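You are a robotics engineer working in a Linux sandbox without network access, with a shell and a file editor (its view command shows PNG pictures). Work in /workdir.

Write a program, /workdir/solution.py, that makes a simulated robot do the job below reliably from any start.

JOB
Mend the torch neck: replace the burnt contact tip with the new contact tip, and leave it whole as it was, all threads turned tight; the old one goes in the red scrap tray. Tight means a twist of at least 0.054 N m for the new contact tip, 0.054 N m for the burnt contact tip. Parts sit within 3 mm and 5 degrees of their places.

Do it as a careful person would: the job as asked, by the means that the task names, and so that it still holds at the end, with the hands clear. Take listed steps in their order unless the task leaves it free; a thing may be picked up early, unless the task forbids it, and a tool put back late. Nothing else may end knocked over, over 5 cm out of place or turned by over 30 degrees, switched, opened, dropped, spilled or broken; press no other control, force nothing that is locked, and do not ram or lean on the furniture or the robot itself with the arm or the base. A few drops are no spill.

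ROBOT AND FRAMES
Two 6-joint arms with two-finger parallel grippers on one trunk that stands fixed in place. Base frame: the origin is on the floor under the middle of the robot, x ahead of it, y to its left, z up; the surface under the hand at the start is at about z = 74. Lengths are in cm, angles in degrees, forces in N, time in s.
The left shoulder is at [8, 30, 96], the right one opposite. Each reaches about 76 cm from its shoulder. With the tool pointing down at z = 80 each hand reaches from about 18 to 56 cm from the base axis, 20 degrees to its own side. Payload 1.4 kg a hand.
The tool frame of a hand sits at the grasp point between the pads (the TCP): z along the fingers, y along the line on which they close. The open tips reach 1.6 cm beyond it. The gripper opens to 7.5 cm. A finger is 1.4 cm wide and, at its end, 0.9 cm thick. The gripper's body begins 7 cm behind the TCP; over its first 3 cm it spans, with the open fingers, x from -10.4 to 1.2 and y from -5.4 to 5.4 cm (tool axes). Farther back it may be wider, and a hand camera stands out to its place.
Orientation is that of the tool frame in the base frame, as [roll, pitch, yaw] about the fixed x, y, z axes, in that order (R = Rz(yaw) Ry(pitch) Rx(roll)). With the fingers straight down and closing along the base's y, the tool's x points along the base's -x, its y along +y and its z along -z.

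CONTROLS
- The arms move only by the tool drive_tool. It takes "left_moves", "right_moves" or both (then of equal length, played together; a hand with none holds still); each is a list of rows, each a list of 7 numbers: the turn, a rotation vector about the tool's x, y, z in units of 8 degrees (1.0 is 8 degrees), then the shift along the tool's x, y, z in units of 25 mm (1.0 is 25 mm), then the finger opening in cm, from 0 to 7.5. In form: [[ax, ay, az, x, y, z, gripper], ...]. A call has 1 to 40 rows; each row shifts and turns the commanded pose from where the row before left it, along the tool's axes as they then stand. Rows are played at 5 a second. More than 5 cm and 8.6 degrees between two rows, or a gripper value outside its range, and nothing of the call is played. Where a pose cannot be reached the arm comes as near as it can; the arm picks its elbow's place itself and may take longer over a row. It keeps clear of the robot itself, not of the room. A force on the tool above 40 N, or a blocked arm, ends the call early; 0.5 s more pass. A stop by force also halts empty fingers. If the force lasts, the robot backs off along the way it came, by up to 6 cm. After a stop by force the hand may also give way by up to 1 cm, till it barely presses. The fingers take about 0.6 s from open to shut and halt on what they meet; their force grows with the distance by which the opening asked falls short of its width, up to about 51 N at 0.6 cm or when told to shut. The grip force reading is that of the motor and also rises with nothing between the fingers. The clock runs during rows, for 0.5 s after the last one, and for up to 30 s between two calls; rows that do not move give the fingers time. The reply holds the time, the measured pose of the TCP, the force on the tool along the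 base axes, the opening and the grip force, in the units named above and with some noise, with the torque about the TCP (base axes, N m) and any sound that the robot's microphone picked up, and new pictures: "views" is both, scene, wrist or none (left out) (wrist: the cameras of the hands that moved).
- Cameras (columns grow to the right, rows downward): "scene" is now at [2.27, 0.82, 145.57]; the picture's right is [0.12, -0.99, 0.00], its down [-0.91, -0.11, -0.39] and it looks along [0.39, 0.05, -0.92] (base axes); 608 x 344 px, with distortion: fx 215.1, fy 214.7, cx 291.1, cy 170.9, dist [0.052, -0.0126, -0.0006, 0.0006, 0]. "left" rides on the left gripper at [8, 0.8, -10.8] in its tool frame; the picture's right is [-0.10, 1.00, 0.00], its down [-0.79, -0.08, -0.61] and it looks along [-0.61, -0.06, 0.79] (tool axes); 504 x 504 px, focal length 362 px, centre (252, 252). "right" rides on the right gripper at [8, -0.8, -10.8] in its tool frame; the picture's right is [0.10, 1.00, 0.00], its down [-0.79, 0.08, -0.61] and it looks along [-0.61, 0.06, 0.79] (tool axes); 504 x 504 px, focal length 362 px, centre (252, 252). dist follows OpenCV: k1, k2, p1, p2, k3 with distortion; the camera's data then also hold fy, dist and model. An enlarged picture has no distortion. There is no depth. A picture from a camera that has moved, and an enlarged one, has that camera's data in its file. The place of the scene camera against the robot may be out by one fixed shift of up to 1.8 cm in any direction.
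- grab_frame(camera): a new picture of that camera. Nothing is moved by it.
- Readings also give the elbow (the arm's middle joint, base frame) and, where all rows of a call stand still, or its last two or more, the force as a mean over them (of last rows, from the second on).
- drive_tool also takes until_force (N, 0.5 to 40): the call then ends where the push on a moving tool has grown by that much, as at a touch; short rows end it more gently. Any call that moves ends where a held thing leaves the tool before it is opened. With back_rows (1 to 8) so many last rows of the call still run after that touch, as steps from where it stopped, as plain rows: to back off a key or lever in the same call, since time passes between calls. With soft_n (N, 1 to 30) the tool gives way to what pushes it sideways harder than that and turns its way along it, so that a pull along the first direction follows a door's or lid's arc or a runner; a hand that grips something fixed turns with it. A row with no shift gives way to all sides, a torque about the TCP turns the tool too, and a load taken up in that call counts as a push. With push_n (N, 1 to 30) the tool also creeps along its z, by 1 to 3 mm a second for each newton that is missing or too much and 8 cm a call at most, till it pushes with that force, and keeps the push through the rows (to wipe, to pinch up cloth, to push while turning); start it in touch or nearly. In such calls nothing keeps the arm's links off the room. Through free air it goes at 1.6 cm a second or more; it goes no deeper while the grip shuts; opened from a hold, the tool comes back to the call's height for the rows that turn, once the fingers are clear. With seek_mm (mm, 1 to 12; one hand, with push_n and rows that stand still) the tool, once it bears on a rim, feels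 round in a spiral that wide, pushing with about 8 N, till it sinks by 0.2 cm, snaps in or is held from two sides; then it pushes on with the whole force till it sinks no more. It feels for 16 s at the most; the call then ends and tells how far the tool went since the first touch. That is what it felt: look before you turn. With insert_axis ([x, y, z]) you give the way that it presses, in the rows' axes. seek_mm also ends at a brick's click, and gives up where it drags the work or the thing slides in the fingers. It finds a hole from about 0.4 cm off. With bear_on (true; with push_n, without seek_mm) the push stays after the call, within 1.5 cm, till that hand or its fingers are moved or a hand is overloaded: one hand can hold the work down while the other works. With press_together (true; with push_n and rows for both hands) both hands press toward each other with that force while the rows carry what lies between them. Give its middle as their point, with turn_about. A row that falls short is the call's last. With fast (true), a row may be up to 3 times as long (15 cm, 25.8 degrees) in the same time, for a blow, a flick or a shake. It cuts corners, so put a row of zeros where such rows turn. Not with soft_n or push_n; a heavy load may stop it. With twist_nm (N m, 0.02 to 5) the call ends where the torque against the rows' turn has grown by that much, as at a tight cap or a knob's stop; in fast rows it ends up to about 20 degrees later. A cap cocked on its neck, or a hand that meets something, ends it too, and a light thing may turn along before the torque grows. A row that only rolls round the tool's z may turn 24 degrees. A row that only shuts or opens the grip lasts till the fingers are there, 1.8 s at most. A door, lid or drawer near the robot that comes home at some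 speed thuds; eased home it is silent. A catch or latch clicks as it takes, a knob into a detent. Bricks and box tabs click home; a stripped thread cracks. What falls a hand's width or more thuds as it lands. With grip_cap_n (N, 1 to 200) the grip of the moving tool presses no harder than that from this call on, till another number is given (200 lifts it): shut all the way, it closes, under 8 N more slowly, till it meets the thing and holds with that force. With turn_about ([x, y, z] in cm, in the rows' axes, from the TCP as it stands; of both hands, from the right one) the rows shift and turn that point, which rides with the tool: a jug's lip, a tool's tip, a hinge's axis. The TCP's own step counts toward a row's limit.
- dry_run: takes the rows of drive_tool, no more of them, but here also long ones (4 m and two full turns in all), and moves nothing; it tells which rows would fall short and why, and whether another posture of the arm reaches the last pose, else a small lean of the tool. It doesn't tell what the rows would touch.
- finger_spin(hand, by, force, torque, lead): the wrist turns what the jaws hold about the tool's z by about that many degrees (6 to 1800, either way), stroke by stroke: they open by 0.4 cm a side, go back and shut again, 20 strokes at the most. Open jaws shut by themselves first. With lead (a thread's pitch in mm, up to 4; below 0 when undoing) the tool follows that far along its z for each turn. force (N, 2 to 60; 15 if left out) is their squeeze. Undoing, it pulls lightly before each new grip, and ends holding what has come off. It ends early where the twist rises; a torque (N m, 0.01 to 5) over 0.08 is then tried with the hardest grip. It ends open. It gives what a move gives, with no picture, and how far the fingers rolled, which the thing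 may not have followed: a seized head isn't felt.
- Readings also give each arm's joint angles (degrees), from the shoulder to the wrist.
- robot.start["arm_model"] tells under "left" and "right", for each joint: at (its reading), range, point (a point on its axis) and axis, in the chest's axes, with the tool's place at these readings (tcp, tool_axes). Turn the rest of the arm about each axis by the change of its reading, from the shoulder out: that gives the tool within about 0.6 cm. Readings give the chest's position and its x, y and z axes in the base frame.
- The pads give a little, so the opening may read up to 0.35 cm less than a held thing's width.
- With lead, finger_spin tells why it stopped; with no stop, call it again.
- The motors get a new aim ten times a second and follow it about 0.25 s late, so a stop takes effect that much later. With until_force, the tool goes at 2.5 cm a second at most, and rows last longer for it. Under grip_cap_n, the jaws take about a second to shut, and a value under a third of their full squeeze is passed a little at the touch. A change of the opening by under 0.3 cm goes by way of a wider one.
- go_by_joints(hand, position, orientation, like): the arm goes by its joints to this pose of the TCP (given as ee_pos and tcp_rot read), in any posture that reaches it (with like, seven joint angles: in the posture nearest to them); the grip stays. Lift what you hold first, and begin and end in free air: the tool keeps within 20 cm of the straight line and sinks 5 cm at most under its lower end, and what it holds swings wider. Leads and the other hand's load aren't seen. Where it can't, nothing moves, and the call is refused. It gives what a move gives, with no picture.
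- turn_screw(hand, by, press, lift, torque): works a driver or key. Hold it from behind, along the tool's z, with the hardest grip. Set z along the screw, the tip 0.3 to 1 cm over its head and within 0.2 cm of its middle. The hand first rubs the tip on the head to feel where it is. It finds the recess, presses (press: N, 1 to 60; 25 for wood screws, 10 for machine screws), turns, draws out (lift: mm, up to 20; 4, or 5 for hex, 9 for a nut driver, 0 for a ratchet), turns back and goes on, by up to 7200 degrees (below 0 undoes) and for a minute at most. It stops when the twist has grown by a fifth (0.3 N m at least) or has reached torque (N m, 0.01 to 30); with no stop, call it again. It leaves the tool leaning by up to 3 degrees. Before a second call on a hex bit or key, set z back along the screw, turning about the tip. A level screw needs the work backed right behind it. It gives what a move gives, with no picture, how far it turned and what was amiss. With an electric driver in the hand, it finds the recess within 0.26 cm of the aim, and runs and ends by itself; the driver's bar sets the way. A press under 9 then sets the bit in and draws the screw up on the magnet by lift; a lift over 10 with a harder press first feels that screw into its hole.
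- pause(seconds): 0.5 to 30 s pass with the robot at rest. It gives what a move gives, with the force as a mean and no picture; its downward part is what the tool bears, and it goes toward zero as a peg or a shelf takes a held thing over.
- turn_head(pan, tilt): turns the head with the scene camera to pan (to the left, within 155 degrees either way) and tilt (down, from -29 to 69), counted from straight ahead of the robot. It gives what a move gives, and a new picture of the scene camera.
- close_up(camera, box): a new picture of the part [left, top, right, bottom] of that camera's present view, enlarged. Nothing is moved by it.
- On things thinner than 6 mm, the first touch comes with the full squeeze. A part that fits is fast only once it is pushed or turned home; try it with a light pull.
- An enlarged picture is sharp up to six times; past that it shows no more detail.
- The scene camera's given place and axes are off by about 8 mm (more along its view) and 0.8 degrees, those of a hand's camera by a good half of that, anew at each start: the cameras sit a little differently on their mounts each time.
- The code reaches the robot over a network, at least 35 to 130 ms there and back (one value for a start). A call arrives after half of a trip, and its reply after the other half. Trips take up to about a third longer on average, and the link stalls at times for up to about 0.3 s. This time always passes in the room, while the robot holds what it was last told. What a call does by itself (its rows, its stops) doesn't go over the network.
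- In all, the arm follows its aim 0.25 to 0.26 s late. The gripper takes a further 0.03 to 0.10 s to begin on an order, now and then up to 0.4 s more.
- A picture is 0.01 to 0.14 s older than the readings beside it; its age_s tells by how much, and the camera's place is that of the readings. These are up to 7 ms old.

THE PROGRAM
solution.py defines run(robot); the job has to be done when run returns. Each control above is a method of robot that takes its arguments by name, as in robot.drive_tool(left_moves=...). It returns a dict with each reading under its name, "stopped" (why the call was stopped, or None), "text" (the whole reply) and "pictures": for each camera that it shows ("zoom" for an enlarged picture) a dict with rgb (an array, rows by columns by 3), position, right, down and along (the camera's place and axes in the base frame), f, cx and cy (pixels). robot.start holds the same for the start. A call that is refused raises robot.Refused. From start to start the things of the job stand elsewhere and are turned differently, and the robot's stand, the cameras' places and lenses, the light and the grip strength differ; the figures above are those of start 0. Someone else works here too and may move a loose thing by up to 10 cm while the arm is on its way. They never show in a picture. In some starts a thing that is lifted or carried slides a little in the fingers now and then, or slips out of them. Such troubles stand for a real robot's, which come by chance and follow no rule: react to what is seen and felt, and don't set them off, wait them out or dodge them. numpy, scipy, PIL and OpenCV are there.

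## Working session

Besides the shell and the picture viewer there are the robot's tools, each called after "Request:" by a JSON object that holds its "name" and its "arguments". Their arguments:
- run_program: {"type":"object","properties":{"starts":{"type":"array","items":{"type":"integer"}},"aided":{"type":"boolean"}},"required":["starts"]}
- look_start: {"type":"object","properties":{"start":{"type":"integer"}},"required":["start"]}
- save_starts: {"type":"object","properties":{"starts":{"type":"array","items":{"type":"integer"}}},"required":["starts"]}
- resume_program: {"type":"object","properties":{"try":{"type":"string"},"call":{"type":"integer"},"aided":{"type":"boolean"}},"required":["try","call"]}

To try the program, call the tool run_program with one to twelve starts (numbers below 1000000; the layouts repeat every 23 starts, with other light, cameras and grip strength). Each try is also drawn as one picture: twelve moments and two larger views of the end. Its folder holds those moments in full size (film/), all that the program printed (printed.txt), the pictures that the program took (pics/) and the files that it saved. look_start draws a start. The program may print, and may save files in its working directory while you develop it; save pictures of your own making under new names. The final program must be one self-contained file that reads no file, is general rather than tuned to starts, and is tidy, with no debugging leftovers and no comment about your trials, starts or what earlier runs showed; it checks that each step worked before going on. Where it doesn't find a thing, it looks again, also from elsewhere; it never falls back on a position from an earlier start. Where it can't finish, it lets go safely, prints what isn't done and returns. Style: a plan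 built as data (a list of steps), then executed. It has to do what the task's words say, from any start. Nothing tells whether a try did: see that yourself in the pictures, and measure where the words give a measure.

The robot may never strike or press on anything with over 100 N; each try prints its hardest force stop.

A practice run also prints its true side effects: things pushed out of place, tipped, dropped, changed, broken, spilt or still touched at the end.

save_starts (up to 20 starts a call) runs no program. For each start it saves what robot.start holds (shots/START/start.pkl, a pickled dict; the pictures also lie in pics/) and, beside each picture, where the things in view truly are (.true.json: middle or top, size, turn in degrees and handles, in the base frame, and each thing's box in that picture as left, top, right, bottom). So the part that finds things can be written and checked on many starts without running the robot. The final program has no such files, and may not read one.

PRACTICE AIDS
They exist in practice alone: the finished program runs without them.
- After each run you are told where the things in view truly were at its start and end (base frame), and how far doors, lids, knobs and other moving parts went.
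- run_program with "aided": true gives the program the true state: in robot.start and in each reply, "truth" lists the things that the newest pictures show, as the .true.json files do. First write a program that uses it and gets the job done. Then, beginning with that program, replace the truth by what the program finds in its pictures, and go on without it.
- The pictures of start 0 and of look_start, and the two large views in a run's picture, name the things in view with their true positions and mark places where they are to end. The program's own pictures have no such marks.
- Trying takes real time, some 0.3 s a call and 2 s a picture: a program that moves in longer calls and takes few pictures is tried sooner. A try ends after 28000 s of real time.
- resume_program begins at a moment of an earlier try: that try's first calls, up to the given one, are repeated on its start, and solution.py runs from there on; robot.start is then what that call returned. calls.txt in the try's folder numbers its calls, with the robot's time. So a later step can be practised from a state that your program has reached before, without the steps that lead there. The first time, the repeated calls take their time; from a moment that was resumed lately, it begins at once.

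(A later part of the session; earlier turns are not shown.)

```bash
cd /workdir && cat src/e_hand.py
```

```text
# ---------------------------------------------------------------- the hand

HELD = np.array([0.0, 0.0, 1.0])    # the point between the pads through which a gripped part's axis runs
HOVER = 8.0                         # how far behind a grip the hand stops to look
CLEAR_VIEW = 0.62                   # a sighting of more than this quality is a sure one
# A fingertip and the edges of its outline, in the tool's frame with y counted outward from the pad.
FINGERTIP = np.array([0.68, 0.16, 1.42])
FINGER_EDGES = [((0.54, 0.005, 1.52), (-0.06, 0.005, 1.52), 12), ((0.64, 0.295, 1.29), (0.64, 0.46, 0.44), 12),
                ((0.68, 0.12, 1.415), (0.68, 0.22, 1.415), 7), ((0.65, 0.02, 1.39), (0.65, 0.07, 1.39), 4)]
# The wrist's motors don't roll with the tool: their centre in the tool's frame, and points on them (ahead, aside, up).
WRIST_CENTRE = np.array([-4.4, 0.0, -16.6])
WRIST = np.array([(x, *(radius * heading(yaw)[:2])) for yaw in range(0, 360, 20)
                  for x, radius in ((3, 4.3), (5, 4.3), (7, 4.3), (9, 4.3), (9, 2))]
                 + [4.5 * heading(yaw)[[0, 2, 1]] + (0, y, 7.4) for yaw in range(0, 360, 30) for y in (-4, 0, 4)])
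# Views of the neck for the calibration: yaw from the arm's bearing, lean, distance, height over the nozzle's foot.
CALIBRATION_VIEWS = [(0, 20, 5, 13), (-55, 15, 3, 10.5), (-75, 45, 6, 7.5), (-25, 25, 4, 9.6), (0, 45, 6, 7.5),
                     (75, 45, 6, 7.5), (55, 15, 3, 10.5), (25, 8, 3, 10.5), (0, 15, 3, 9.6)]


@functools.lru_cache(maxsize=None)
def hand_points(opening):
    """Points on the fingers, the gripper's body and the camera, in the tool's frame."""
    points = []
    for back in (0.1, 0.8, 1.6, 2.6, 3.6, 4.6, 5.6, 6.6, 7.6):
        for x in np.linspace(-0.7 - 1.18 * back, 0.7, 2 + int(1.2 * back)):
            points += [(x, side * (opening / 2 + y), 1.6 - back) for y in (0, 0.9 + 0.18 * back) for side in (-1, 1)]
    points += itertools.product(np.linspace(-10.4, 1.2, 9), np.linspace(-5.4, 5.4, 9), (-6.5, -10))
    points += [3.5 * heading(yaw) + [-4.4, 0, z] for yaw in range(0, 360, 36) for z in range(-12, -22, -2)]
    points += itertools.product((6.9, 8.6, 10.3), (-2.5, -0.8, 0.8, 2.5), (-9.9, -11.6, -13.3))
    points += itertools.product((2.5, 4, 5.5), (-1.2, 1.2), (-11,))
    return np.array(points, float)


def upright(hold, foot, yaw):
    """The tool pose in which a held part stands upright with its foot at this point."""
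    return pose(turn(UP * math.radians(yaw)), foot) @ np.linalg.inv(hold.frame())


def lean_of(hold):
    """The tool's lean at which a held part is upright."""
    return math.degrees(math.atan2(-hold.axis[0], -hold.axis[2]))


def skew(part, yaw):
    """By how many degrees a lying part's axis is off a yaw."""
    return 0 if part.place.standing() else wrapped(2 * (yaw_of(part.place.axis) - yaw)) / 2


def grip_pose(part, yaw, lean):
    """The tool pose for gripping a part; for a lying one the yaw is drawn onto its axis."""
    lowest = 0.6 * math.cos(math.radians(lean)) + 0.7 * abs(math.sin(math.radians(lean)))
    rise = 0 if part.place.standing() else max(0, lowest + 0.08 - part.shape.radius)
    return tool_pose(part.place.at(part.grip) + rise * UP, yaw + skew(part, yaw), lean, HELD)


def pinches(part, bearing):
    """Where (cost, point, yaw, opening) the fingers could close on a part. On a lying one they may close at an angle,
    which turns it, or on its two ends."""
    shape, place = part.shape, part.place
    shares = [0.5] if place.standing() else [0.5, 0.3, 0.7, 0.13, 0.85]
    for share, yaw in itertools.product(shares, bearing + np.arange(-120, 121, 10)):
        point, off = place.at(share * shape.length), math.radians(abs(skew(part, yaw)))
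        if off < math.radians(52):
            opening = (2 * shape.radius + 1.8 * math.sin(off)) / math.cos(off) + 1.5
            yield 2 * off ** 2 + 3 * abs(share - 0.5), point, yaw, min(7.5, opening)
        elif off >= math.radians(85) and share == 0.5:
            for aside in (0, -0.5, 0.5):
                yield 0.3 * shape.length + abs(aside), point + aside * heading(yaw), yaw, min(7.5, shape.length + 1.8)


def pokes(part, bearing, way):
    """Where (cost, point, yaw, opening) the shut fingers could stand to push a lying part along a way."""
    half, across = part.shape.length / 2, np.cross(UP, way)
    behind = part.place.at(half) - way * (abs(way @ part.place.axis) * half + part.shape.radius + 1.2)
    width = abs(across @ part.place.axis) * half + 0.6
    for share, offset in itertools.product((0, -0.5, 0.5, -1, 1), range(-120, 121, 20)):
        yield abs(share) * width, behind + share * width * across, bearing + offset, 0


class Hand(Arm):
    """An arm that knows the bench: it keeps clear of things, looks at parts, and picks them up."""

    def __init__(self, robot, side, bench):
        super().__init__(robot, side)
        self.bench = bench
        self.part = self.hold = None    # the loose part in the fingers, and its pose in the tool's frame
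        self.gripped_at = 0.0           # the yaw at which that part was picked up
        self.calibrated = False
        outward = 1 if side == "left" else -1
        self.rest_q = self.solve(tool_pose([30, 40 * outward, TABLE + 24], 22 * outward, 20))

    # -- keeping clear of things

    def outline(self):
        points = hand_points(round(self.opening, 1))
        if self.part is None:
            return points
        return np.vstack([points, self.part.shape.hull(self.hold.origin, self.hold.axis)[:, ::3].reshape(-1, 3)])

    def wrist(self, tool):
        centre = apply(tool, WRIST_CENTRE)
        aside = heading(self.bearing(centre) + 90)
        ahead = unit(np.cross(tool[:3, 2], aside))
        return centre + WRIST @ [ahead, aside, np.cross(ahead, aside)]

    def clearance(self, q):
        tool = self.tool(q)
        points = np.vstack([apply(tool, self.outline()), self.wrist(tool)])
        return min(self.bench.distances(points).min(), points[:, 2].min() - TABLE)

    def room(self, tool, opening, skip=()):
        """The hand's clearance in a pose, as a share of what is wanted; little is wanted near the grip."""
        points = np.vstack([apply(tool, hand_points(round(opening, 1))), self.wrist(tool)])
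        far = np.linalg.norm(points - apply(tool, HELD), axis=1)
        heights = np.where(far > max(4, opening / 2 + 1.6), points[:, 2] - TABLE, np.inf)
        gaps = np.minimum(self.bench.distances(points, skip), heights)
        return (gaps / np.minimum(0.3 + 0.12 * far, 1.5)).min()

    def raised(self, q, level):
        """A posture over this one in which all of the hand is above a level; failing that, the same posture."""
        tool = self.tool(q)
        bearing = self.bearing(tool[:3, 3])
        for tilt, out in ((0, 0), (8, 0), (0, 3), (16, 0), (-8, 3), (24, 0), (0, 7), (32, 0), (45, 0), (30, -5)):
            tilted = swung(tool, tool[:3, 3], heading(bearing - 90) * math.radians(tilt))
            lift = level - apply(tilted, self.outline())[:, 2].min()
            if tilt == 0 and lift <= 0:
                break
            found = self.solve(shifted(tilted, max(lift, 0) * UP + out * heading(bearing)), q, margin=2)
            if found is not None:
                return found
        return q

    def route(self, goal, wanted=1.5, pace=1.0):
        """A path to a posture with the wanted clearance, or None: up, over all things, and slowly down;
        if need be, by way of the middle of the reach."""
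        wanted = min(wanted, self.clearance(self.q) - 0.3, self.clearance(goal) - 0.3)
        gap = min(0.3, self.body_gap(self.q) - 0.3)
        middles = [[]] + [[np.array([bearing, 22, 62, 75, 90, 0])] for bearing in ((self.q + goal)[0] / 2, self.q[0], goal[0])]
        for middle, level in itertools.product(middles, TABLE + np.array([8.5, 12, 15.5, 19, 23])):
            stops = [self.q, self.raised(self.q, level), *middle, self.raised(goal, level), goal]
            path = []
            for a, b, share in zip(stops, stops[1:], [pace] * (len(stops) - 2) + [pace / 2]):
                path += [] if a is b else self.sweep(a, b, share) + [b]
            if all(self.clearance(q) > wanted and self.body_gap(q) > gap for q in path):
                return path
        return None

    def travel(self, goal):
        """Go to a posture; a hand that is hemmed in creeps out with less clearance."""
        path = self.route(goal) or self.route(goal, 0.7, 0.5) or self.route(goal, 0.3, 0.3)
        if path is None:
            raise Trouble("the %s hand has no free way" % self.side)
        self.follow(path)
        note("arrived", off=round(np.linalg.norm((self.tool() - self.tool(goal))[:3, 3]), 2))
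        if np.linalg.norm((self.tool() - self.tool(goal))[:3, 3]) > 4:
            raise Trouble("something holds up the %s hand" % self.side)

    def go(self, tool):
        goal = self.solve(tool)
        if goal is None:
            raise Trouble("a place is out of the %s arm's reach" % self.side)
        self.travel(goal)

    def resting(self):
        return np.abs(self.q - self.rest_q).max() < 5

    def rest(self):
        if not self.resting():
            self.travel(self.rest_q)

    def widest_turn(self, poses, most, opening, aside=0):
        """The widest span of yaws, up to `most` degrees, in which the hand can take all of `poses(yaw)`; or None.
        Its middle is to be about `aside` degrees off the arm's bearing."""
        best = self.bearing(poses(0)[0][:3, 3]) + aside

        @functools.lru_cache(maxsize=None)
        def works(yaw):
            tools = poses(best + yaw)
            return all(self.room(tool, opening) > 0.6 and self.solve(tool, margin=4) is not None for tool in tools)
        for span in range(most, -1, -20):
            for middle in sorted(range(-120, 121, 10), key=abs):
                if all(works(yaw) for yaw in range(middle - span // 2, middle + span // 2 + 1, 10)):
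                    return best + middle - span // 2, best + middle + span // 2
        return None

    # -- looking

    def look_from(self, point, yaw, lean):
        """Bring the hand to a point, with as little more than this lean as its reach allows; whether it could be done."""
        goals = (self.solve(tool_pose(point, yaw, lean + more)) for more in range(0, 41, 5))
        goal = next((goal for goal in goals if goal is not None and self.clearance(goal) > 1.0), None)
        path = None if goal is None else self.route(goal)
        if path is not None:
            self.follow(path)
        return path is not None

    def hidden(self, points):
        """Which points, in the hand camera's frame, the gripper hides."""
        share = np.linspace(0.01, 0.7, 70)[:, None]
        x, y, z = np.moveaxis(apply(self.eye(), points[:, None] * (1 - share)), -1, 0)
        back, out = 1.65 - z, np.abs(y) - self.opening / 2
        finger = (back > 0) & (out > 0.04) & (out < 0.4 + 0.25 * back) & (x < 0.75) & (x > -0.7 - 1.18 * back)
        return (finger | ((z < -5.8) & (x < 1.3) & (np.abs(y) < 5.5))).any(1)

    def sight(self, shape, colour, guess, reach, doubt, frame=None):
        """Find a part within `reach` cm and about `doubt` degrees of a guess, or None. Both are in the
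        room's frame, unless the camera's pose in another frame is given."""
        frame = self.camera() if frame is None else frame
        guess = guess.moved(np.linalg.inv(frame))
        origin = guess.origin
        if reach > 0.8:
            picture = self.snap()
            origin, score = match(shape, picture, colour(picture), origin, guess.axis, reach)
            if score < 0.25:
                return None
        picture = self.zoom(shape.hull(origin, guess.axis))
        origin, score = match(shape, picture, colour(picture), origin, guess.axis, 0.8)
        found = fit(shape, picture, origin, guess.axis, doubt, self.hidden)
        note("sight", arm=self, picture=picture, found=found, shape=shape, guess=guess, score=score)
        return found.moved(frame) if found.quality > 0.45 and score > 0.15 else None

    def examine(self, part, around, reach):
        """Look for a part, standing or lying, within `reach` cm of a point; its pose in the room, or None."""
        for guesses in self.bench.candidates(part, self.snap())[:3]:
            if np.linalg.norm((guesses[0].at(part.shape.middle) - around)[:2]) > reach:
                continue
            lying = [guess for guess in guesses if not guess.standing()]
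            turned = [guess for guess in lying if guess.axis @ lying[0].axis < 0]
            chosen = [guess for guess in guesses if guess.standing() or guess in lying[:1] + turned[:1]]
            seen = [guess.moved(np.linalg.inv(self.camera())) for guess in chosen]
            picture = self.zoom([part.shape.hull(guess.origin, guess.axis) for guess in seen], 6)
            colour, best = part.colour(picture), Sighting(around, UP, 0.45)
            for guess, start in zip(chosen, seen):
                origin = match(part.shape, picture, colour, start.origin, start.axis, 1.0)[0]
                found = fit(part.shape, picture, origin, start.axis, 2 if guess.standing() else 6, self.hidden)
                note("sight", arm=self, picture=picture, found=found, shape=part.shape, guess=start, score=guess.quality)
                found = found.moved(self.camera())
                middle = found.at(part.shape.middle)
                rise, along = (middle - guess.at(part.shape.middle))[2], middle - self.camera()[:3, 3]
                # A picture tells little along its ray, least of all where a part merges with its shadow.
                grounded = middle - along * rise / along[2]
                if not -0.9 < rise < 1.7:
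                    found = Sighting(grounded - part.shape.middle * guess.axis, guess.axis, min(found.quality, CLEAR_VIEW))
                elif not guess.standing() and self.bench.distances(np.array([grounded, middle - rise * UP]), [part]).min() > 0:
                    found = Sighting(grounded - part.shape.middle * found.axis, found.axis, found.quality)
                if found.quality > best.quality and abs(rise) < 3.5:
                    best = found
                if best.quality > 0.72:
                    break
            if best.quality > 0.45:
                return best
        return None

    def check_hold(self):
        """See how the held part sits in the fingers now; whether it could be made out."""
        shape, middle = self.part.shape, self.hold.at(self.part.grip)
        for reach, swing in ((0.8, 0), (2.5, 0), (2.5, 20), (2.5, -20), (2.5, 40), (2.5, -40)):
            self.feel()
            guess = self.hold.moved(swung(np.eye(4), middle, [0, math.radians(swing), 0]))
            found = self.sight(shape, self.part.colour, guess, reach, 10, self.eye())
            if found is not None and abs(found.at(self.part.grip)[1]) < 0.4:
                self.hold = found
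                return True
        return False

    def feel(self):
        """Make sure that the held part is still between the pads."""
        if self.opening < 0.5:
            name, self.part = self.part.name, None
            raise Trouble("the %s slipped out of the fingers" % name)

    # -- calibration

    def watch_fingertips(self, evidence):
        """Each fingertip of the open hand in the tool's frame, and the ray along which the hand camera sees it.
        The evidence adds up from view to view, since only what lies behind the fingers changes."""
        fingertips = []
        for side in (-1, 1):
            in_tool = pose(np.diag([1, side, 1]), [0, side * 3.75, 0])
            finger = np.linalg.inv(self.mount) @ in_tool
            picture = self.zoom(apply(finger, FINGERTIP), most=4.5)
            down, right = np.gradient(cv2.GaussianBlur(picture["rgb"].astype(np.float32), (0, 0), 1.1), axis=(0, 1))
            size = len(down)
            for a, b, count in FINGER_EDGES:
                points = pixel(picture, apply(finger, np.linspace(a, b, count))) - pixel(picture, apply(finger, FINGERTIP))
                x, y = unit(points[-1] - points[0]).tolist()
                edge = np.linalg.norm(down * x - right * y, axis=2) - np.linalg.norm(right * x + down * y, axis=2)
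                edge = np.pad(np.log1p(np.maximum(edge, 0) / 2), size)
                for column, row in np.rint(points).astype(int) + size:
                    evidence[side] += edge[row:row + size, column:column + size]
            at = np.unravel_index(np.argmax(evidence[side]), (size, size))
            note("fingertip", side_=side, at=at, top=evidence[side].max())
            fingertips.append((apply(in_tool, FINGERTIP), ray(picture, at[::-1])))
        return fingertips

    def fit_errors(self, views, fingertips, shape):
        """Fit the arm's errors to its views of the upright neck and of its own fingertips.
        Returns by how many times their usual error each view and the worse fingertip miss."""
        def misses(errors):
            eye, out = self.eye(errors), []
            for q, slack, seen in views:
                found = seen.moved(self.tool(q, slack, errors) @ eye)
                out.append((found.at(shape.middle) - self.bench.neck - shape.middle * UP) / 0.08)
                out.append(np.degrees(found.axis[:2]) / (0.3 if shape is NOZZLE else 1.0))
            for end, direction in fingertips:
                end = apply(np.linalg.inv(eye), end)
                out.append((end[:2] - direction[:2] * end[2]) / 0.015)
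            return np.concatenate(out + [errors / ERROR_SIZE])
        result = least_squares(misses, np.zeros(len(ERROR_SIZE)), loss="soft_l1", f_scale=2.0, max_nfev=40)
        self.errors, left = result.x, np.abs(result.fun[:-len(ERROR_SIZE)])
        note("calibrate", errors=result.x, rest=result.fun[:-len(result.x)])
        return left[:-4].reshape(-1, 5).max(1), left[-4:].max()

    def calibrate(self):
        """Look at the neck from all sides, to learn where the hand and its camera truly are."""
        neck = self.bench.neck
        shape, colour = (NOZZLE, copper) if self.bench.on_neck(self.bench.nozzle) else (HOLDER, brass)
        views, misses, finger_miss, evidence = [], np.zeros(0), 0, {-1: 0, 1: 0}
        self.errors = np.zeros(len(ERROR_SIZE))
        self.fingers(7.5)
        fingertips = self.watch_fingertips(evidence)
        for offset, lean, distance, height in CALIBRATION_VIEWS:
            yaw = self.bearing(neck) + offset
            if not self.look_from(neck + UP * (height if views else max(height, 13)) - distance * heading(yaw), yaw, lean):
                continue
            if len(views) < 4 or finger_miss > 4:
                fingertips = self.watch_fingertips(evidence)
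            seen = self.sight(shape, colour, Sighting(neck, UP), 2.5 if views else 7, 8)
            if seen is not None:
                views.append((self.q, self.slack, seen.moved(np.linalg.inv(self.camera()))))
                misses, finger_miss = self.fit_errors(views, fingertips, shape)
        if (misses < 3).sum() < 4 or finger_miss > 8:
            raise Trouble("the %s hand's views of the neck and of its fingers don't agree" % self.side)
        self.calibrated = True

    # -- gripping

    def can_shut(self, part, tool, opening):
        """Whether nothing but a part is between the open fingers in a pose."""
        between = [(x, y, 1.3) for x in (-0.6, 0.6) for y in np.linspace(-opening / 2, opening / 2, 19)]
        return self.bench.on_neck(part) or self.bench.distances(apply(tool, between), [part]).min() > 0

    def grips(self, part, skip):
        """The ways (cost, yaw, lean) in which the hand could grip a part and touch nothing but the parts in `skip`."""
        place, opening = part.place, 2 * part.shape.radius + 2.2
        bearing = self.bearing(part.middle())
        if place.standing():
            choices = itertools.product(bearing + np.arange(-105, 106, 15), (15, 22, 30, 38, 45, 52))
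        else:
            choices = itertools.product(yaw_of(place.axis) + np.array([0, 180]), (-28, -15, 0, 15, 30, 40, 50))
        for yaw, lean in choices:
            tool = grip_pose(part, yaw, lean)
            room = min(self.room(backed(tool, back), opening, skip) for back in (0, 2, 4, 6, HOVER))
            for back in (0, HOVER):
                line = np.linspace(part.middle(), apply(backed(tool, back), self.eye()[:3, 3]), 20)[2:]
                room = min(room, 0.6 + self.bench.distances(line, skip).min() / 2)
            held_at = lean if part is self.bench.burnt else lean_of(place.moved(np.linalg.inv(tool)))
            if room > 0.4 and self.can_shut(part, tool, opening):
                cost = abs(held_at - 15) / 25 + (held_at < -30) + (wrapped(yaw - bearing) / 70) ** 2
                cost += 2 * sum(hand is self and abs(wrapped(yaw - y)) < 20 and abs(lean - l) < 10 for hand, y, l in part.tried)
                yield cost + 6 * max(0, 1.3 - room) ** 2, yaw, lean

    def descents(self, part, stands):
        """The ways (cost, tool pose, opening) in which the hand could come straight down to some stands by a part."""
        floor = part.place.origin[2] if part.place.standing() else part.middle()[2] - part.shape.radius
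        for cost, point, yaw, opening in stands(part, self.bearing(part.middle())):
            if self.bench.distances(point[None], [part])[0] < 0.3:
                continue
            for lean, roll in itertools.product((-28, -15, 0, 15, 28, 40), (0, -12, 12) + (() if opening else (-26, 26, -40, 40))):
                tool = swung(tool_pose(point, yaw, lean, HELD), point, heading(yaw) * math.radians(roll))
                rise = max(0, floor + 0.15 - apply(tool, hand_points(round(opening, 1))[:8])[:, 2].min())
                tool = shifted(tool, rise * UP)
                room = self.room(tool, opening) if rise < 0.55 or not opening else 0
                if room > 0.45 and self.room(shifted(tool, 2 * UP), opening) > 0.45 and self.can_shut(part, tool, opening):
                    yield cost + abs(roll) / 20 + rise + 8 * max(0, 1.1 - room) ** 2, tool, opening

    def can_slide(self, part, tool, opening, shift):
        """Whether the hand can come down to a pose, slide a part by a shift, and draw back."""
        tools = [shifted(tool, share * shift) for share in (1, 0.75, 0.5, 0.25)]
        tools += [backed(tools[0], 5), shifted(tool, 5 * UP)]
        return all(self.room(t, opening, [part]) > 0.45 for t in tools) and all(self.solve(t) is not None for t in tools[::2])

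    def lifted(self, part, tool):
        """Where the hand takes a part that it has gripped."""
        return shifted(tool, 8.5 * UP) if self.bench.on_neck(part) else shifted(backed(tool, 5), 2 * UP)

    def close_in(self, part, yaw, lean):
        """From the hover, bring the fingers round a part, watching it all the way, and shut them."""
        def look():
            found = self.sight(part.shape, part.colour, part.place, 0.8, 2 if part.place.standing() else 6)
            if found is None:
                raise Trouble("the %s is not where it was" % part.name)
            part.place = found
            return grip_pose(part, yaw, lean)
        tolerance = (0.2, 0.1, 0.2, 2.5, 6) if part.place.standing() else (0.25, 0.15, 0.1, 2.5, 4)
        self.anchor()
        self.slide(backed(grip_pose(part, yaw, lean), 3.5), 0.8)
        self.slide(look(), 0.5)
        for _ in range(3):
            target = look()
            if np.abs(self.miss(target, HELD, tolerance)[0]).max() < 1.3:
                break
            self.settle(target, HELD, tolerance, 4)
        hold = part.place.moved(np.linalg.inv(self.tool()))
        note("centred", off=hold.at(part.grip) - HELD)
        if abs(hold.at(part.grip)[1]) > 0.5:
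            raise Trouble("the fingers can't be brought round the %s" % part.name)
        self.fingers(2 * part.shape.radius + 0.7, 2, grip_cap_n=200)
        self.fingers(0)
        self.check_grip(part)
        hold.origin[1] -= hold.at(part.grip)[1]
        self.part, self.hold, self.gripped_at = part, hold, self.yaw()

    def check_grip(self, part):
        """Make sure that the pads hold a part and nothing else with it."""
        if not -0.5 < self.opening - 2 * part.shape.radius < 0.09:
            raise Trouble("the fingers did not close on the %s alone" % part.name)

    def pull(self, height, enough, gently=False):
        """Pull upward with growing force, by aiming up to `height` cm higher; whether the hand rose `enough`.
        A gentle pull ends as soon as the hand's lag and the force together show that it is held."""
        start, q = self.tool(), self.q
        aims = self.led(self.line(shifted(start, (height - 0.01) * UP), 0.2))
        for last in range(3, len(aims) + 1, 3):
            self.send(aims[last - 3:last] + [aims[last - 1]])
            aimed, rose = 0.2 * last, (self.tool() - start)[2, 3]
            note("pull", aim=round(aimed, 1), rose=round(rose, 2), force=self.force)
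            if rose > enough:
                return True
            if gently and aimed - rose - 0.05 * self.force[2] > 0.5 + 0.4 * aimed:
                break
        self.send([q])
        return False

    def comes_free(self):
        """Whether what the fingers hold follows a light pull."""
        return self.pull(1.8, 0.65, gently=True)

    def let_go(self, back=5.0):
        """Open the fingers a little and draw them back from what they held, as far as the arm reaches."""
        self.anchor()
        self.fingers(min(7.5, self.opening + 2.2) if self.grip < 1 else self.grip)
        if self.part is not None:
            self.part.turned += self.yaw() - self.gripped_at
        self.part = None
        tools = [backed(self.tool(), far) for far in np.arange(back, -0.5, -1)]
        self.slide(next((tool for tool in tools if self.solve(tool, self.q, margin=1) is not None), tools[-1]), 0.8)

    def laid(self, point, yaw, lean):
        """The tool pose in which the held part just touches down, with its middle over a point."""
        tool = tool_pose(point, yaw, lean)
        middle, lowest = apply(tool, self.hold.at(self.part.shape.middle)), apply(tool, self.outline())[:, 2].min()
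        return shifted(tool, point - [middle[0], middle[1], lowest])

    def ways_down(self, point, leans, rise, aside=0):
        """The yaws and leans for putting the held part down at a point from `rise` cm over it, the best first.
        The yaw is to be about `aside` degrees off the arm's bearing."""
        choices = itertools.product(range(-90, 91, 15), leans)
        for offset, lean in sorted(choices, key=lambda choice: abs(abs(choice[0]) - aside) + 2 * abs(choice[1] - leans[0])):
            yaw = self.bearing(point) + offset
            tool = self.laid(point, yaw, lean)
            tools = [tool, shifted(tool, 5 * UP), shifted(tool, rise * UP), backed(tool, 5), backed(tool, rise)]
            if all(self.room(t, self.opening + 2) > 0.9 and self.solve(t) is not None for t in tools):
                yield yaw, lean
```

```bash
cd /workdir && cat src/a_base.py src/d_eye.py
```

```text
import collections
import functools
import itertools
import math

import cv2
import numpy as np
from scipy.ndimage import gaussian_filter1d
from scipy.optimize import least_squares
from scipy.spatial.transform import Rotation

UP = np.array([0.0, 0.0, 1.0])
TABLE = 74.0


class Trouble(Exception):
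    """A step did not work out."""


# ---------------------------------------------------------------- geometry

def unit(v):
    return v / np.linalg.norm(v, axis=-1, keepdims=True)


def turn(vector):
    """Rotation matrix of a rotation vector in radians."""
    return cv2.Rodrigues(np.array(vector, float))[0]


def turn_vector(matrix):
    return Rotation.from_matrix(matrix).as_rotvec()


def pose(rotation, position):
    out = np.eye(4)
    out[:3, :3], out[:3, 3] = rotation, position
    return out


def apply(frame, points):
    return np.asarray(points) @ frame[:3, :3].T + frame[:3, 3]


def shifted(frame, shift):
    return pose(frame[:3, :3], frame[:3, 3] + shift)


def swung(frame, pivot, vector):
    """The frame turned about a point of the room."""
    rotation = turn(vector)
    return pose(rotation @ frame[:3, :3], pivot + rotation @ (frame[:3, 3] - pivot))


def blend(a, b, share):
    rotation = a[:3, :3] @ turn(share * turn_vector(a[:3, :3].T @ b[:3, :3]))
    return pose(rotation, a[:3, 3] + share * (b[:3, 3] - a[:3, 3]))


def heading(yaw):
    return np.array([math.cos(math.radians(yaw)), math.sin(math.radians(yaw)), 0.0])


def yaw_of(vector):
    return math.degrees(math.atan2(vector[1], vector[0]))


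def wrapped(degrees):
    return (degrees + 180) % 360 - 180


def flat_pose(point, yaw):
    """A frame that lies on the bench."""
    return pose(turn(UP * math.radians(yaw)), [point[0], point[1], TABLE])


def backed(tool, distance):
    return shifted(tool, -distance * tool[:3, 2])


def tool_pose(point, yaw, lean, held=(0.0, 0.0, 0.0)):
    """Fingers down, leaning toward yaw, with the tool's point `held` at `point`."""
    rotation = turn(UP * math.radians(yaw)) @ turn([0, -math.radians(lean), 0]) @ np.diag([-1.0, 1.0, -1.0])
    return pose(rotation, np.asarray(point) - rotation @ held)


def angle(a, b):
    return math.degrees(math.acos(np.clip(unit(a) @ unit(b), -1, 1)))


def camera_pose(picture):
    axes = np.array([picture["right"], picture["down"], picture["along"]]).T
    return pose(Rotation.from_matrix(axes).as_matrix(), picture["position"])


def pixel(picture, points):
    """Array indices (column, row) of points given in the camera's frame."""
    flat = points[..., :2] / points[..., 2:]
    k = picture.get("dist", (0, 0))
    r2 = (flat ** 2).sum(-1, keepdims=True)
    flat = flat * (1 + k[0] * r2 + k[1] * r2 ** 2)
    return flat * [picture["f"], picture.get("fy", picture["f"])] + [picture["cx"] - 0.5, picture["cy"] - 0.5]


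def ray(picture, pixels):
    """Directions (z = 1) in the camera's frame of pixels of an undistorted picture."""
    flat = (np.asarray(pixels, float) + 0.5 - [picture["cx"], picture["cy"]]) / picture["f"]
    return np.concatenate([flat, np.ones_like(flat[..., :1])], -1)


def ground(picture, pixels, level):
    """Where the rays of pixels meet a level plane."""
    camera = picture["camera"]
    rays = ray(picture, pixels) @ camera[:3, :3].T
    return camera[:3, 3] + rays * (level - camera[2, 3]) / np.minimum(rays[..., 2:], -1e-3)



def spot(shape, picture, colour):
    """Poses in the room, standing or lying on the bench, in which a part would explain a patch of its colour.
    For each patch a list of them, the likeliest first; the quality is the overlap with the patch."""
    to_camera, patches = np.linalg.inv(picture["camera"]), []
    for blob in blobs(colour):
        middle, guesses = blob.mean(0), []
        for axis in [UP] + [heading(yaw) for yaw in range(0, 360, 6)]:
            level = TABLE + (shape.middle if axis[2] else shape.radius)
            guess = Sighting(ground(picture, middle, level) - shape.middle * axis, axis)
            seen = guess.moved(to_camera)
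            span = shape.length * picture["f"] / max(seen.at(shape.middle)[2], 8)
            if np.ptp(blob, axis=0).max() > 1.4 * span or len(blob) < 0.05 * span ** 2:
                continue
            size = int(3 * span)
            mask = shape.mask(picture, seen.origin, seen.axis, (size, size), size / 2 - middle)
            if not mask.any():
                continue
            centre = np.argwhere(mask).mean(0)[::-1]
            columns, rows = np.clip(np.rint(blob - middle + centre), 0, size - 1).astype(int).T
            shared = mask[rows, columns].sum()
            origin = ground(picture, middle - centre + size / 2, level) - shape.middle * axis
            guesses.append(Sighting(origin, axis, shared / (len(blob) + mask.sum() - shared) + 0.1 * axis[2]))
        if guesses:
            patches.append(sorted(guesses, key=lambda guess: -guess.quality))
    return patches


# ---------------------------------------------------------------- the bench

NECK_HEIGHT = 10.4     # of the nozzle's foot over the bench; the heights below are counted from that foot
MOUTH_HEIGHT = 3.2     # where the holder's threaded bore opens
SEAT_HEIGHT = 2.4      # the foot of a tip that is screwed home
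LOOSE_HEIGHT = 0.5     # the foot of a nozzle that has not been pushed home
CLEAR_HEIGHT = 9.2     # the foot of a part that can be carried off sideways
TRAY_SIZE = np.array([6.5, 4.5, 2.8])
TRAY_FLOOR = 0.4
ROLLING_ROOM = 15.5    # how far from the bench's edge a part is best put down
# Boxes (two corners, rounding) in a frame that has its origin under the neck and its x toward the clamp.
FIXTURE = [((2.3, -3.8, 0), (13.7, 3.8, 1.2), 0), ((6, -1.6, 0), (16, 1.6, 6), 0),
           ((0, -0.8, 2.8), (7, 0.8, 5.2), 0.7), ((-0.8, -0.8, 4), (0.8, 0.8, 9), 0.7),
           ((-1.25, -1.25, 8), (1.25, 1.25, 11.6), 1.1), ((-0.7, -0.7, 10), (0.7, 0.7, 13.7), 0.6),
           ((-18, -1.6, 0), (-10, 1.6, 0.8), 0), ((-16, -1.6, 0), (-12, 1.6, 1.4), 0)]
TRAY_WALLS = [((-6.5, -4.5, 0), (6.5, -3.9, 2.8), 0), ((-6.5, 3.9, 0), (6.5, 4.5, 2.8), 0),
              ((-6.5, -4.5, 0), (-5.9, 4.5, 2.8), 0), ((5.9, -4.5, 0), (6.5, 4.5, 2.8), 0)]
# The leaflet, in a frame at the lower edge of its large blue drawing: x up its slope, z out of its face.
LEAFLET = [((-3, -12.5, -6), (30, 30, 0), 0)]
LEAFLET_SLOPE = 54
# The top view of the bench: its corner (x, y), the size of a cell, and the number of cells.
MAP_CORNER, MAP_CELL, MAP_CELLS = np.array([10.0, -48.0]), 0.25, (300, 384)


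class Part:
    """A loose part. `place` is its pose in the room, or None while it is in the hand or lost."""

    def __init__(self, name, shape, colour, grip):
        self.name, self.shape, self.colour, self.grip = name, shape, colour, grip
        self.place = None
        self.likely = []        # places at which the head sees something like the part
        self.doubted = False    # whether it has been reached for in vain
        self.tried = []         # the grips of those tries
        self.turned = 0.0       # by how much it has been turned about the upright by the hands

    def middle(self):
        return self.place.at(self.shape.middle)


def box_distances(points, frame, boxes):
    """How far each point is from the nearest of some boxes; less than 0 inside one."""
    low, high, rounding = (np.reshape(column, (len(boxes), -1, 1)) for column in zip(*boxes))
    local = frame[:3, :3].T @ (points - frame[:3, 3]).T
    out = np.maximum(low - local, local - high) + rounding
    return (np.sqrt((np.maximum(out, 0) ** 2).sum(1)) + np.minimum(out.max(1), 0) - rounding[:, 0]).min(0)


def cell_of(points):
    cells = np.rint((np.asarray(points)[..., :2] - MAP_CORNER) / MAP_CELL).astype(int)
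    return np.clip(cells, 0, np.subtract(MAP_CELLS, 1))


def top_view(picture, image, level):
    """An image laid onto a level plane, as a map of the bench; 0 where the picture does not reach."""
    cells = np.moveaxis(np.indices(MAP_CELLS), 0, -1) * MAP_CELL + MAP_CORNER
    points = apply(np.linalg.inv(picture["camera"]), np.dstack([cells, np.full(MAP_CELLS, level)]))
    points[..., 2] = np.maximum(points[..., 2], 0.1)
    at = np.clip(pixel(picture, points), -9, 9999).astype(np.float32)
    return cv2.remap(image.astype(np.float32), at[..., 0], at[..., 1], cv2.INTER_LINEAR)


def brink(bare):
    """A map of how much too near each place is to the bench's edge for a part that may roll."""
    top = (bare > 0).astype(np.uint8)
    cv2.fillConvexPoly(top, cv2.convexHull(cv2.findNonZero(top)), 1)
    return np.maximum(ROLLING_ROOM - cv2.distanceTransform(top, cv2.DIST_L2, 5) * MAP_CELL, 0)


def rectangle(picture, blob, level):
    """Middle, length, width and yaw of the rectangle round a patch that lies at this level."""
    centre, (a, b), yaw = cv2.minAreaRect(ground(picture, blob, level)[:, :2].astype(np.float32))
    return np.r_[centre, level], max(a, b), min(a, b), yaw + (90 if b > a else 0)


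class Bench:
    """What is known of the things on the bench, and how far points are from them."""

    def __init__(self):
        self.neck = self.fixture = self.tray = self.leaflet = None
        self.nozzle = Part("nozzle", NOZZLE, copper, 2.4)
        self.burnt = Part("burnt tip", TIP, sooty, 2.35)
        self.new = Part("new tip", TIP, copper, 2.35)
        self.parts = [self.nozzle, self.burnt, self.new]

    def on_neck(self, part):
        if part.place is None or part.place.origin[2] < self.neck[2] - 1.5:
            return False
        return np.linalg.norm((part.place.origin - self.neck)[:2]) < 0.8

    def in_tray(self, point, margin=0.0):
        return (np.abs(apply(np.linalg.inv(self.tray), point)[:2]) < TRAY_SIZE[:2] - margin).all()

    def distances(self, points, skip=()):
        """How far each point is from the nearest thing; the bench top itself is left out."""
        solids = [(self.fixture, FIXTURE), (self.tray, TRAY_WALLS), (self.leaflet, LEAFLET)]
        for part in self.parts:
            if part.place is not None and part not in skip:
                r = part.shape.radius
                solids.append((part.place.frame(), [((-r, -r, -0.2), (r, r, part.shape.length + 0.1), 0.8 * r)]))
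        known = [box_distances(points, frame, boxes) for frame, boxes in solids if frame is not None]
        return functools.reduce(np.minimum, known, np.full(len(points), np.inf))

    # -- finding things in a picture

    def find_neck(self, picture):
        """The neck is where a copper nozzle stands over the end of a blue plate."""
        best, colour, to_camera = 0.35, copper(picture), np.linalg.inv(picture["camera"])
        for blob in blobs(plate_blue(picture), 15):
            centre, length, width, yaw = rectangle(picture, blob, TABLE + 0.8)
            for way in (yaw, yaw + 180) if 9.5 < length < 12.5 and 2.8 < width < 8.7 else ():
                foot = centre - 8 * heading(way) + (NECK_HEIGHT - 0.8) * UP
                guess = Sighting(foot, UP).moved(to_camera)
                origin, score = match(NOZZLE, picture, colour, guess.origin, guess.axis, 3.0)
                score -= 0.1 * abs(width - 7.3)
                if score > best:
                    middle = pixel(picture, origin + NOZZLE.middle * guess.axis)
                    best, self.neck = score, ground(picture, middle, foot[2] + NOZZLE.middle) - NOZZLE.middle * UP
                    self.fixture = flat_pose(self.neck, way)
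        note("neck", neck=self.neck, score=best)
        return self.neck is not None

    def find_leaflet(self, picture):
        """The leaflet shows by the nearest of the long blue strips in its drawings."""
        strips = [rectangle(picture, blob, TABLE + 2.3) for blob in blobs(plate_blue(picture))]
        strips = [s for s in strips if 11.5 < s[1] < 15.5 and 2.2 < s[2] < 5.5
                  and np.linalg.norm(apply(np.linalg.inv(self.fixture), s[0]) - [8, 0, 0]) > 7]
        if strips:
            centre, _, width, yaw = min(strips, key=lambda strip: np.linalg.norm(strip[0][:2]))
            yaw += 90 if heading(yaw + 90) @ centre > 0 else -90
            slope = turn(UP * math.radians(yaw)) @ turn([0, -math.radians(LEAFLET_SLOPE), 0])
            self.leaflet = pose(slope, centre - width / 2 * heading(yaw))

    def find_tray(self, picture):
        """Lay the tray's outline over the red in the picture; what is dark may hide a part of it."""
        red = tray_red(picture)
        evidence = top_view(picture, red - (1 - red) * (1 - sooty(picture)), TABLE + 1.5)
        evidence = cv2.GaussianBlur(evidence, (0, 0), 0.7 / MAP_CELL)
        cells = (np.moveaxis(np.indices((65, 65)), 0, -1) - 32) * MAP_CELL
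        best, tray = 0.4, None
        for yaw in range(0, 180, 5):
            inside = (np.abs(cells @ flat_pose(UP, yaw)[:2, :2]) < TRAY_SIZE[:2]).all(2).astype(np.float32)
            score = cv2.filter2D(evidence, -1, inside / inside.sum(), borderType=cv2.BORDER_CONSTANT)
            at = np.unravel_index(np.argmax(score), score.shape)
            if score[at] > best:
                best, tray = score[at], flat_pose(MAP_CORNER + np.array(at) * MAP_CELL, yaw)
        note("tray", tray=tray if tray is None else np.r_[tray[:2, 3], yaw_of(tray[:3, 0])], score=best)
        self.tray = self.tray if tray is None else tray
        return tray is not None

    def candidates(self, part, picture, colour=None):
        """The patches of a picture that may be this part, loose on the bench; the likeliest first."""
        colour, patches = part.colour(picture) if colour is None else colour, []
        mounted = [(other.shape, other.place) for other in self.parts if self.on_neck(other)]
        for shape, place in [(HOLDER, Sighting(self.neck, UP))] + mounted:
            seen = place.moved(np.linalg.inv(picture["camera"]))
            if seen.at(shape.length)[2] > 3:
                mask = shape.mask(picture, seen.origin, seen.axis, colour.shape, outline=shape.solid)
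                colour = colour * (1 - cv2.dilate(mask, np.ones((3, 3), np.uint8)))
        for guesses in spot(part.shape, picture, colour):
            middle = guesses[0].at(part.shape.middle)
            if guesses[0].quality > 0.4 and np.linalg.norm(middle - self.neck) < 40:
                if not self.drawn(picture, middle) and not self.screened(picture, middle):
                    patches.append(guesses)
        return sorted(patches, key=lambda guesses: -guesses[0].quality)

    def screened(self, picture, point):
        """Whether what seems to lie at a point is a piece of the fixture in front of it."""
        line = np.linspace(point, picture["camera"][:3, 3], 150)
        return box_distances(line[line[:, 2] > TABLE + 1.6], self.fixture, FIXTURE).min() < -0.45

    def drawn(self, picture, point):
        """Whether what seems to lie at a point is a drawing in the leaflet."""
        if self.leaflet is None:
            return False
        eye, end = apply(np.linalg.inv(self.leaflet), [picture["camera"][:3, 3], point])
        if end[2] > 0.3 or eye[2] < 1:
            return False
        return LEAFLET[0][0][1] < (eye + (end - eye) * eye[2] / (eye[2] - end[2]))[1] < LEAFLET[0][1][1]

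    def bare(self, picture):
        """A map of how far each place of the bench is from the nearest edge or thing."""
        rgb = cv2.GaussianBlur(balanced(picture), (0, 0), 0.8)
        grey = rgb.mean(2)
        slope = np.hypot(*np.gradient(np.log(grey + 10)))
        plain = (slope < 0.025) & (np.ptp(rgb, axis=2) < 0.2 * grey) & (grey > 0.55 * np.median(grey))
        labels = cv2.connectedComponents((top_view(picture, plain, TABLE) > 0.5).astype(np.uint8), connectivity=4)[1]
        near = labels[tuple(cell_of([self.neck + 10 * heading(yaw) for yaw in range(0, 360, 5)]).T)]
        bench = labels == np.bincount(near, near > 0).argmax()
        return cv2.distanceTransform(bench.astype(np.uint8), cv2.DIST_L2, 5) * MAP_CELL
```

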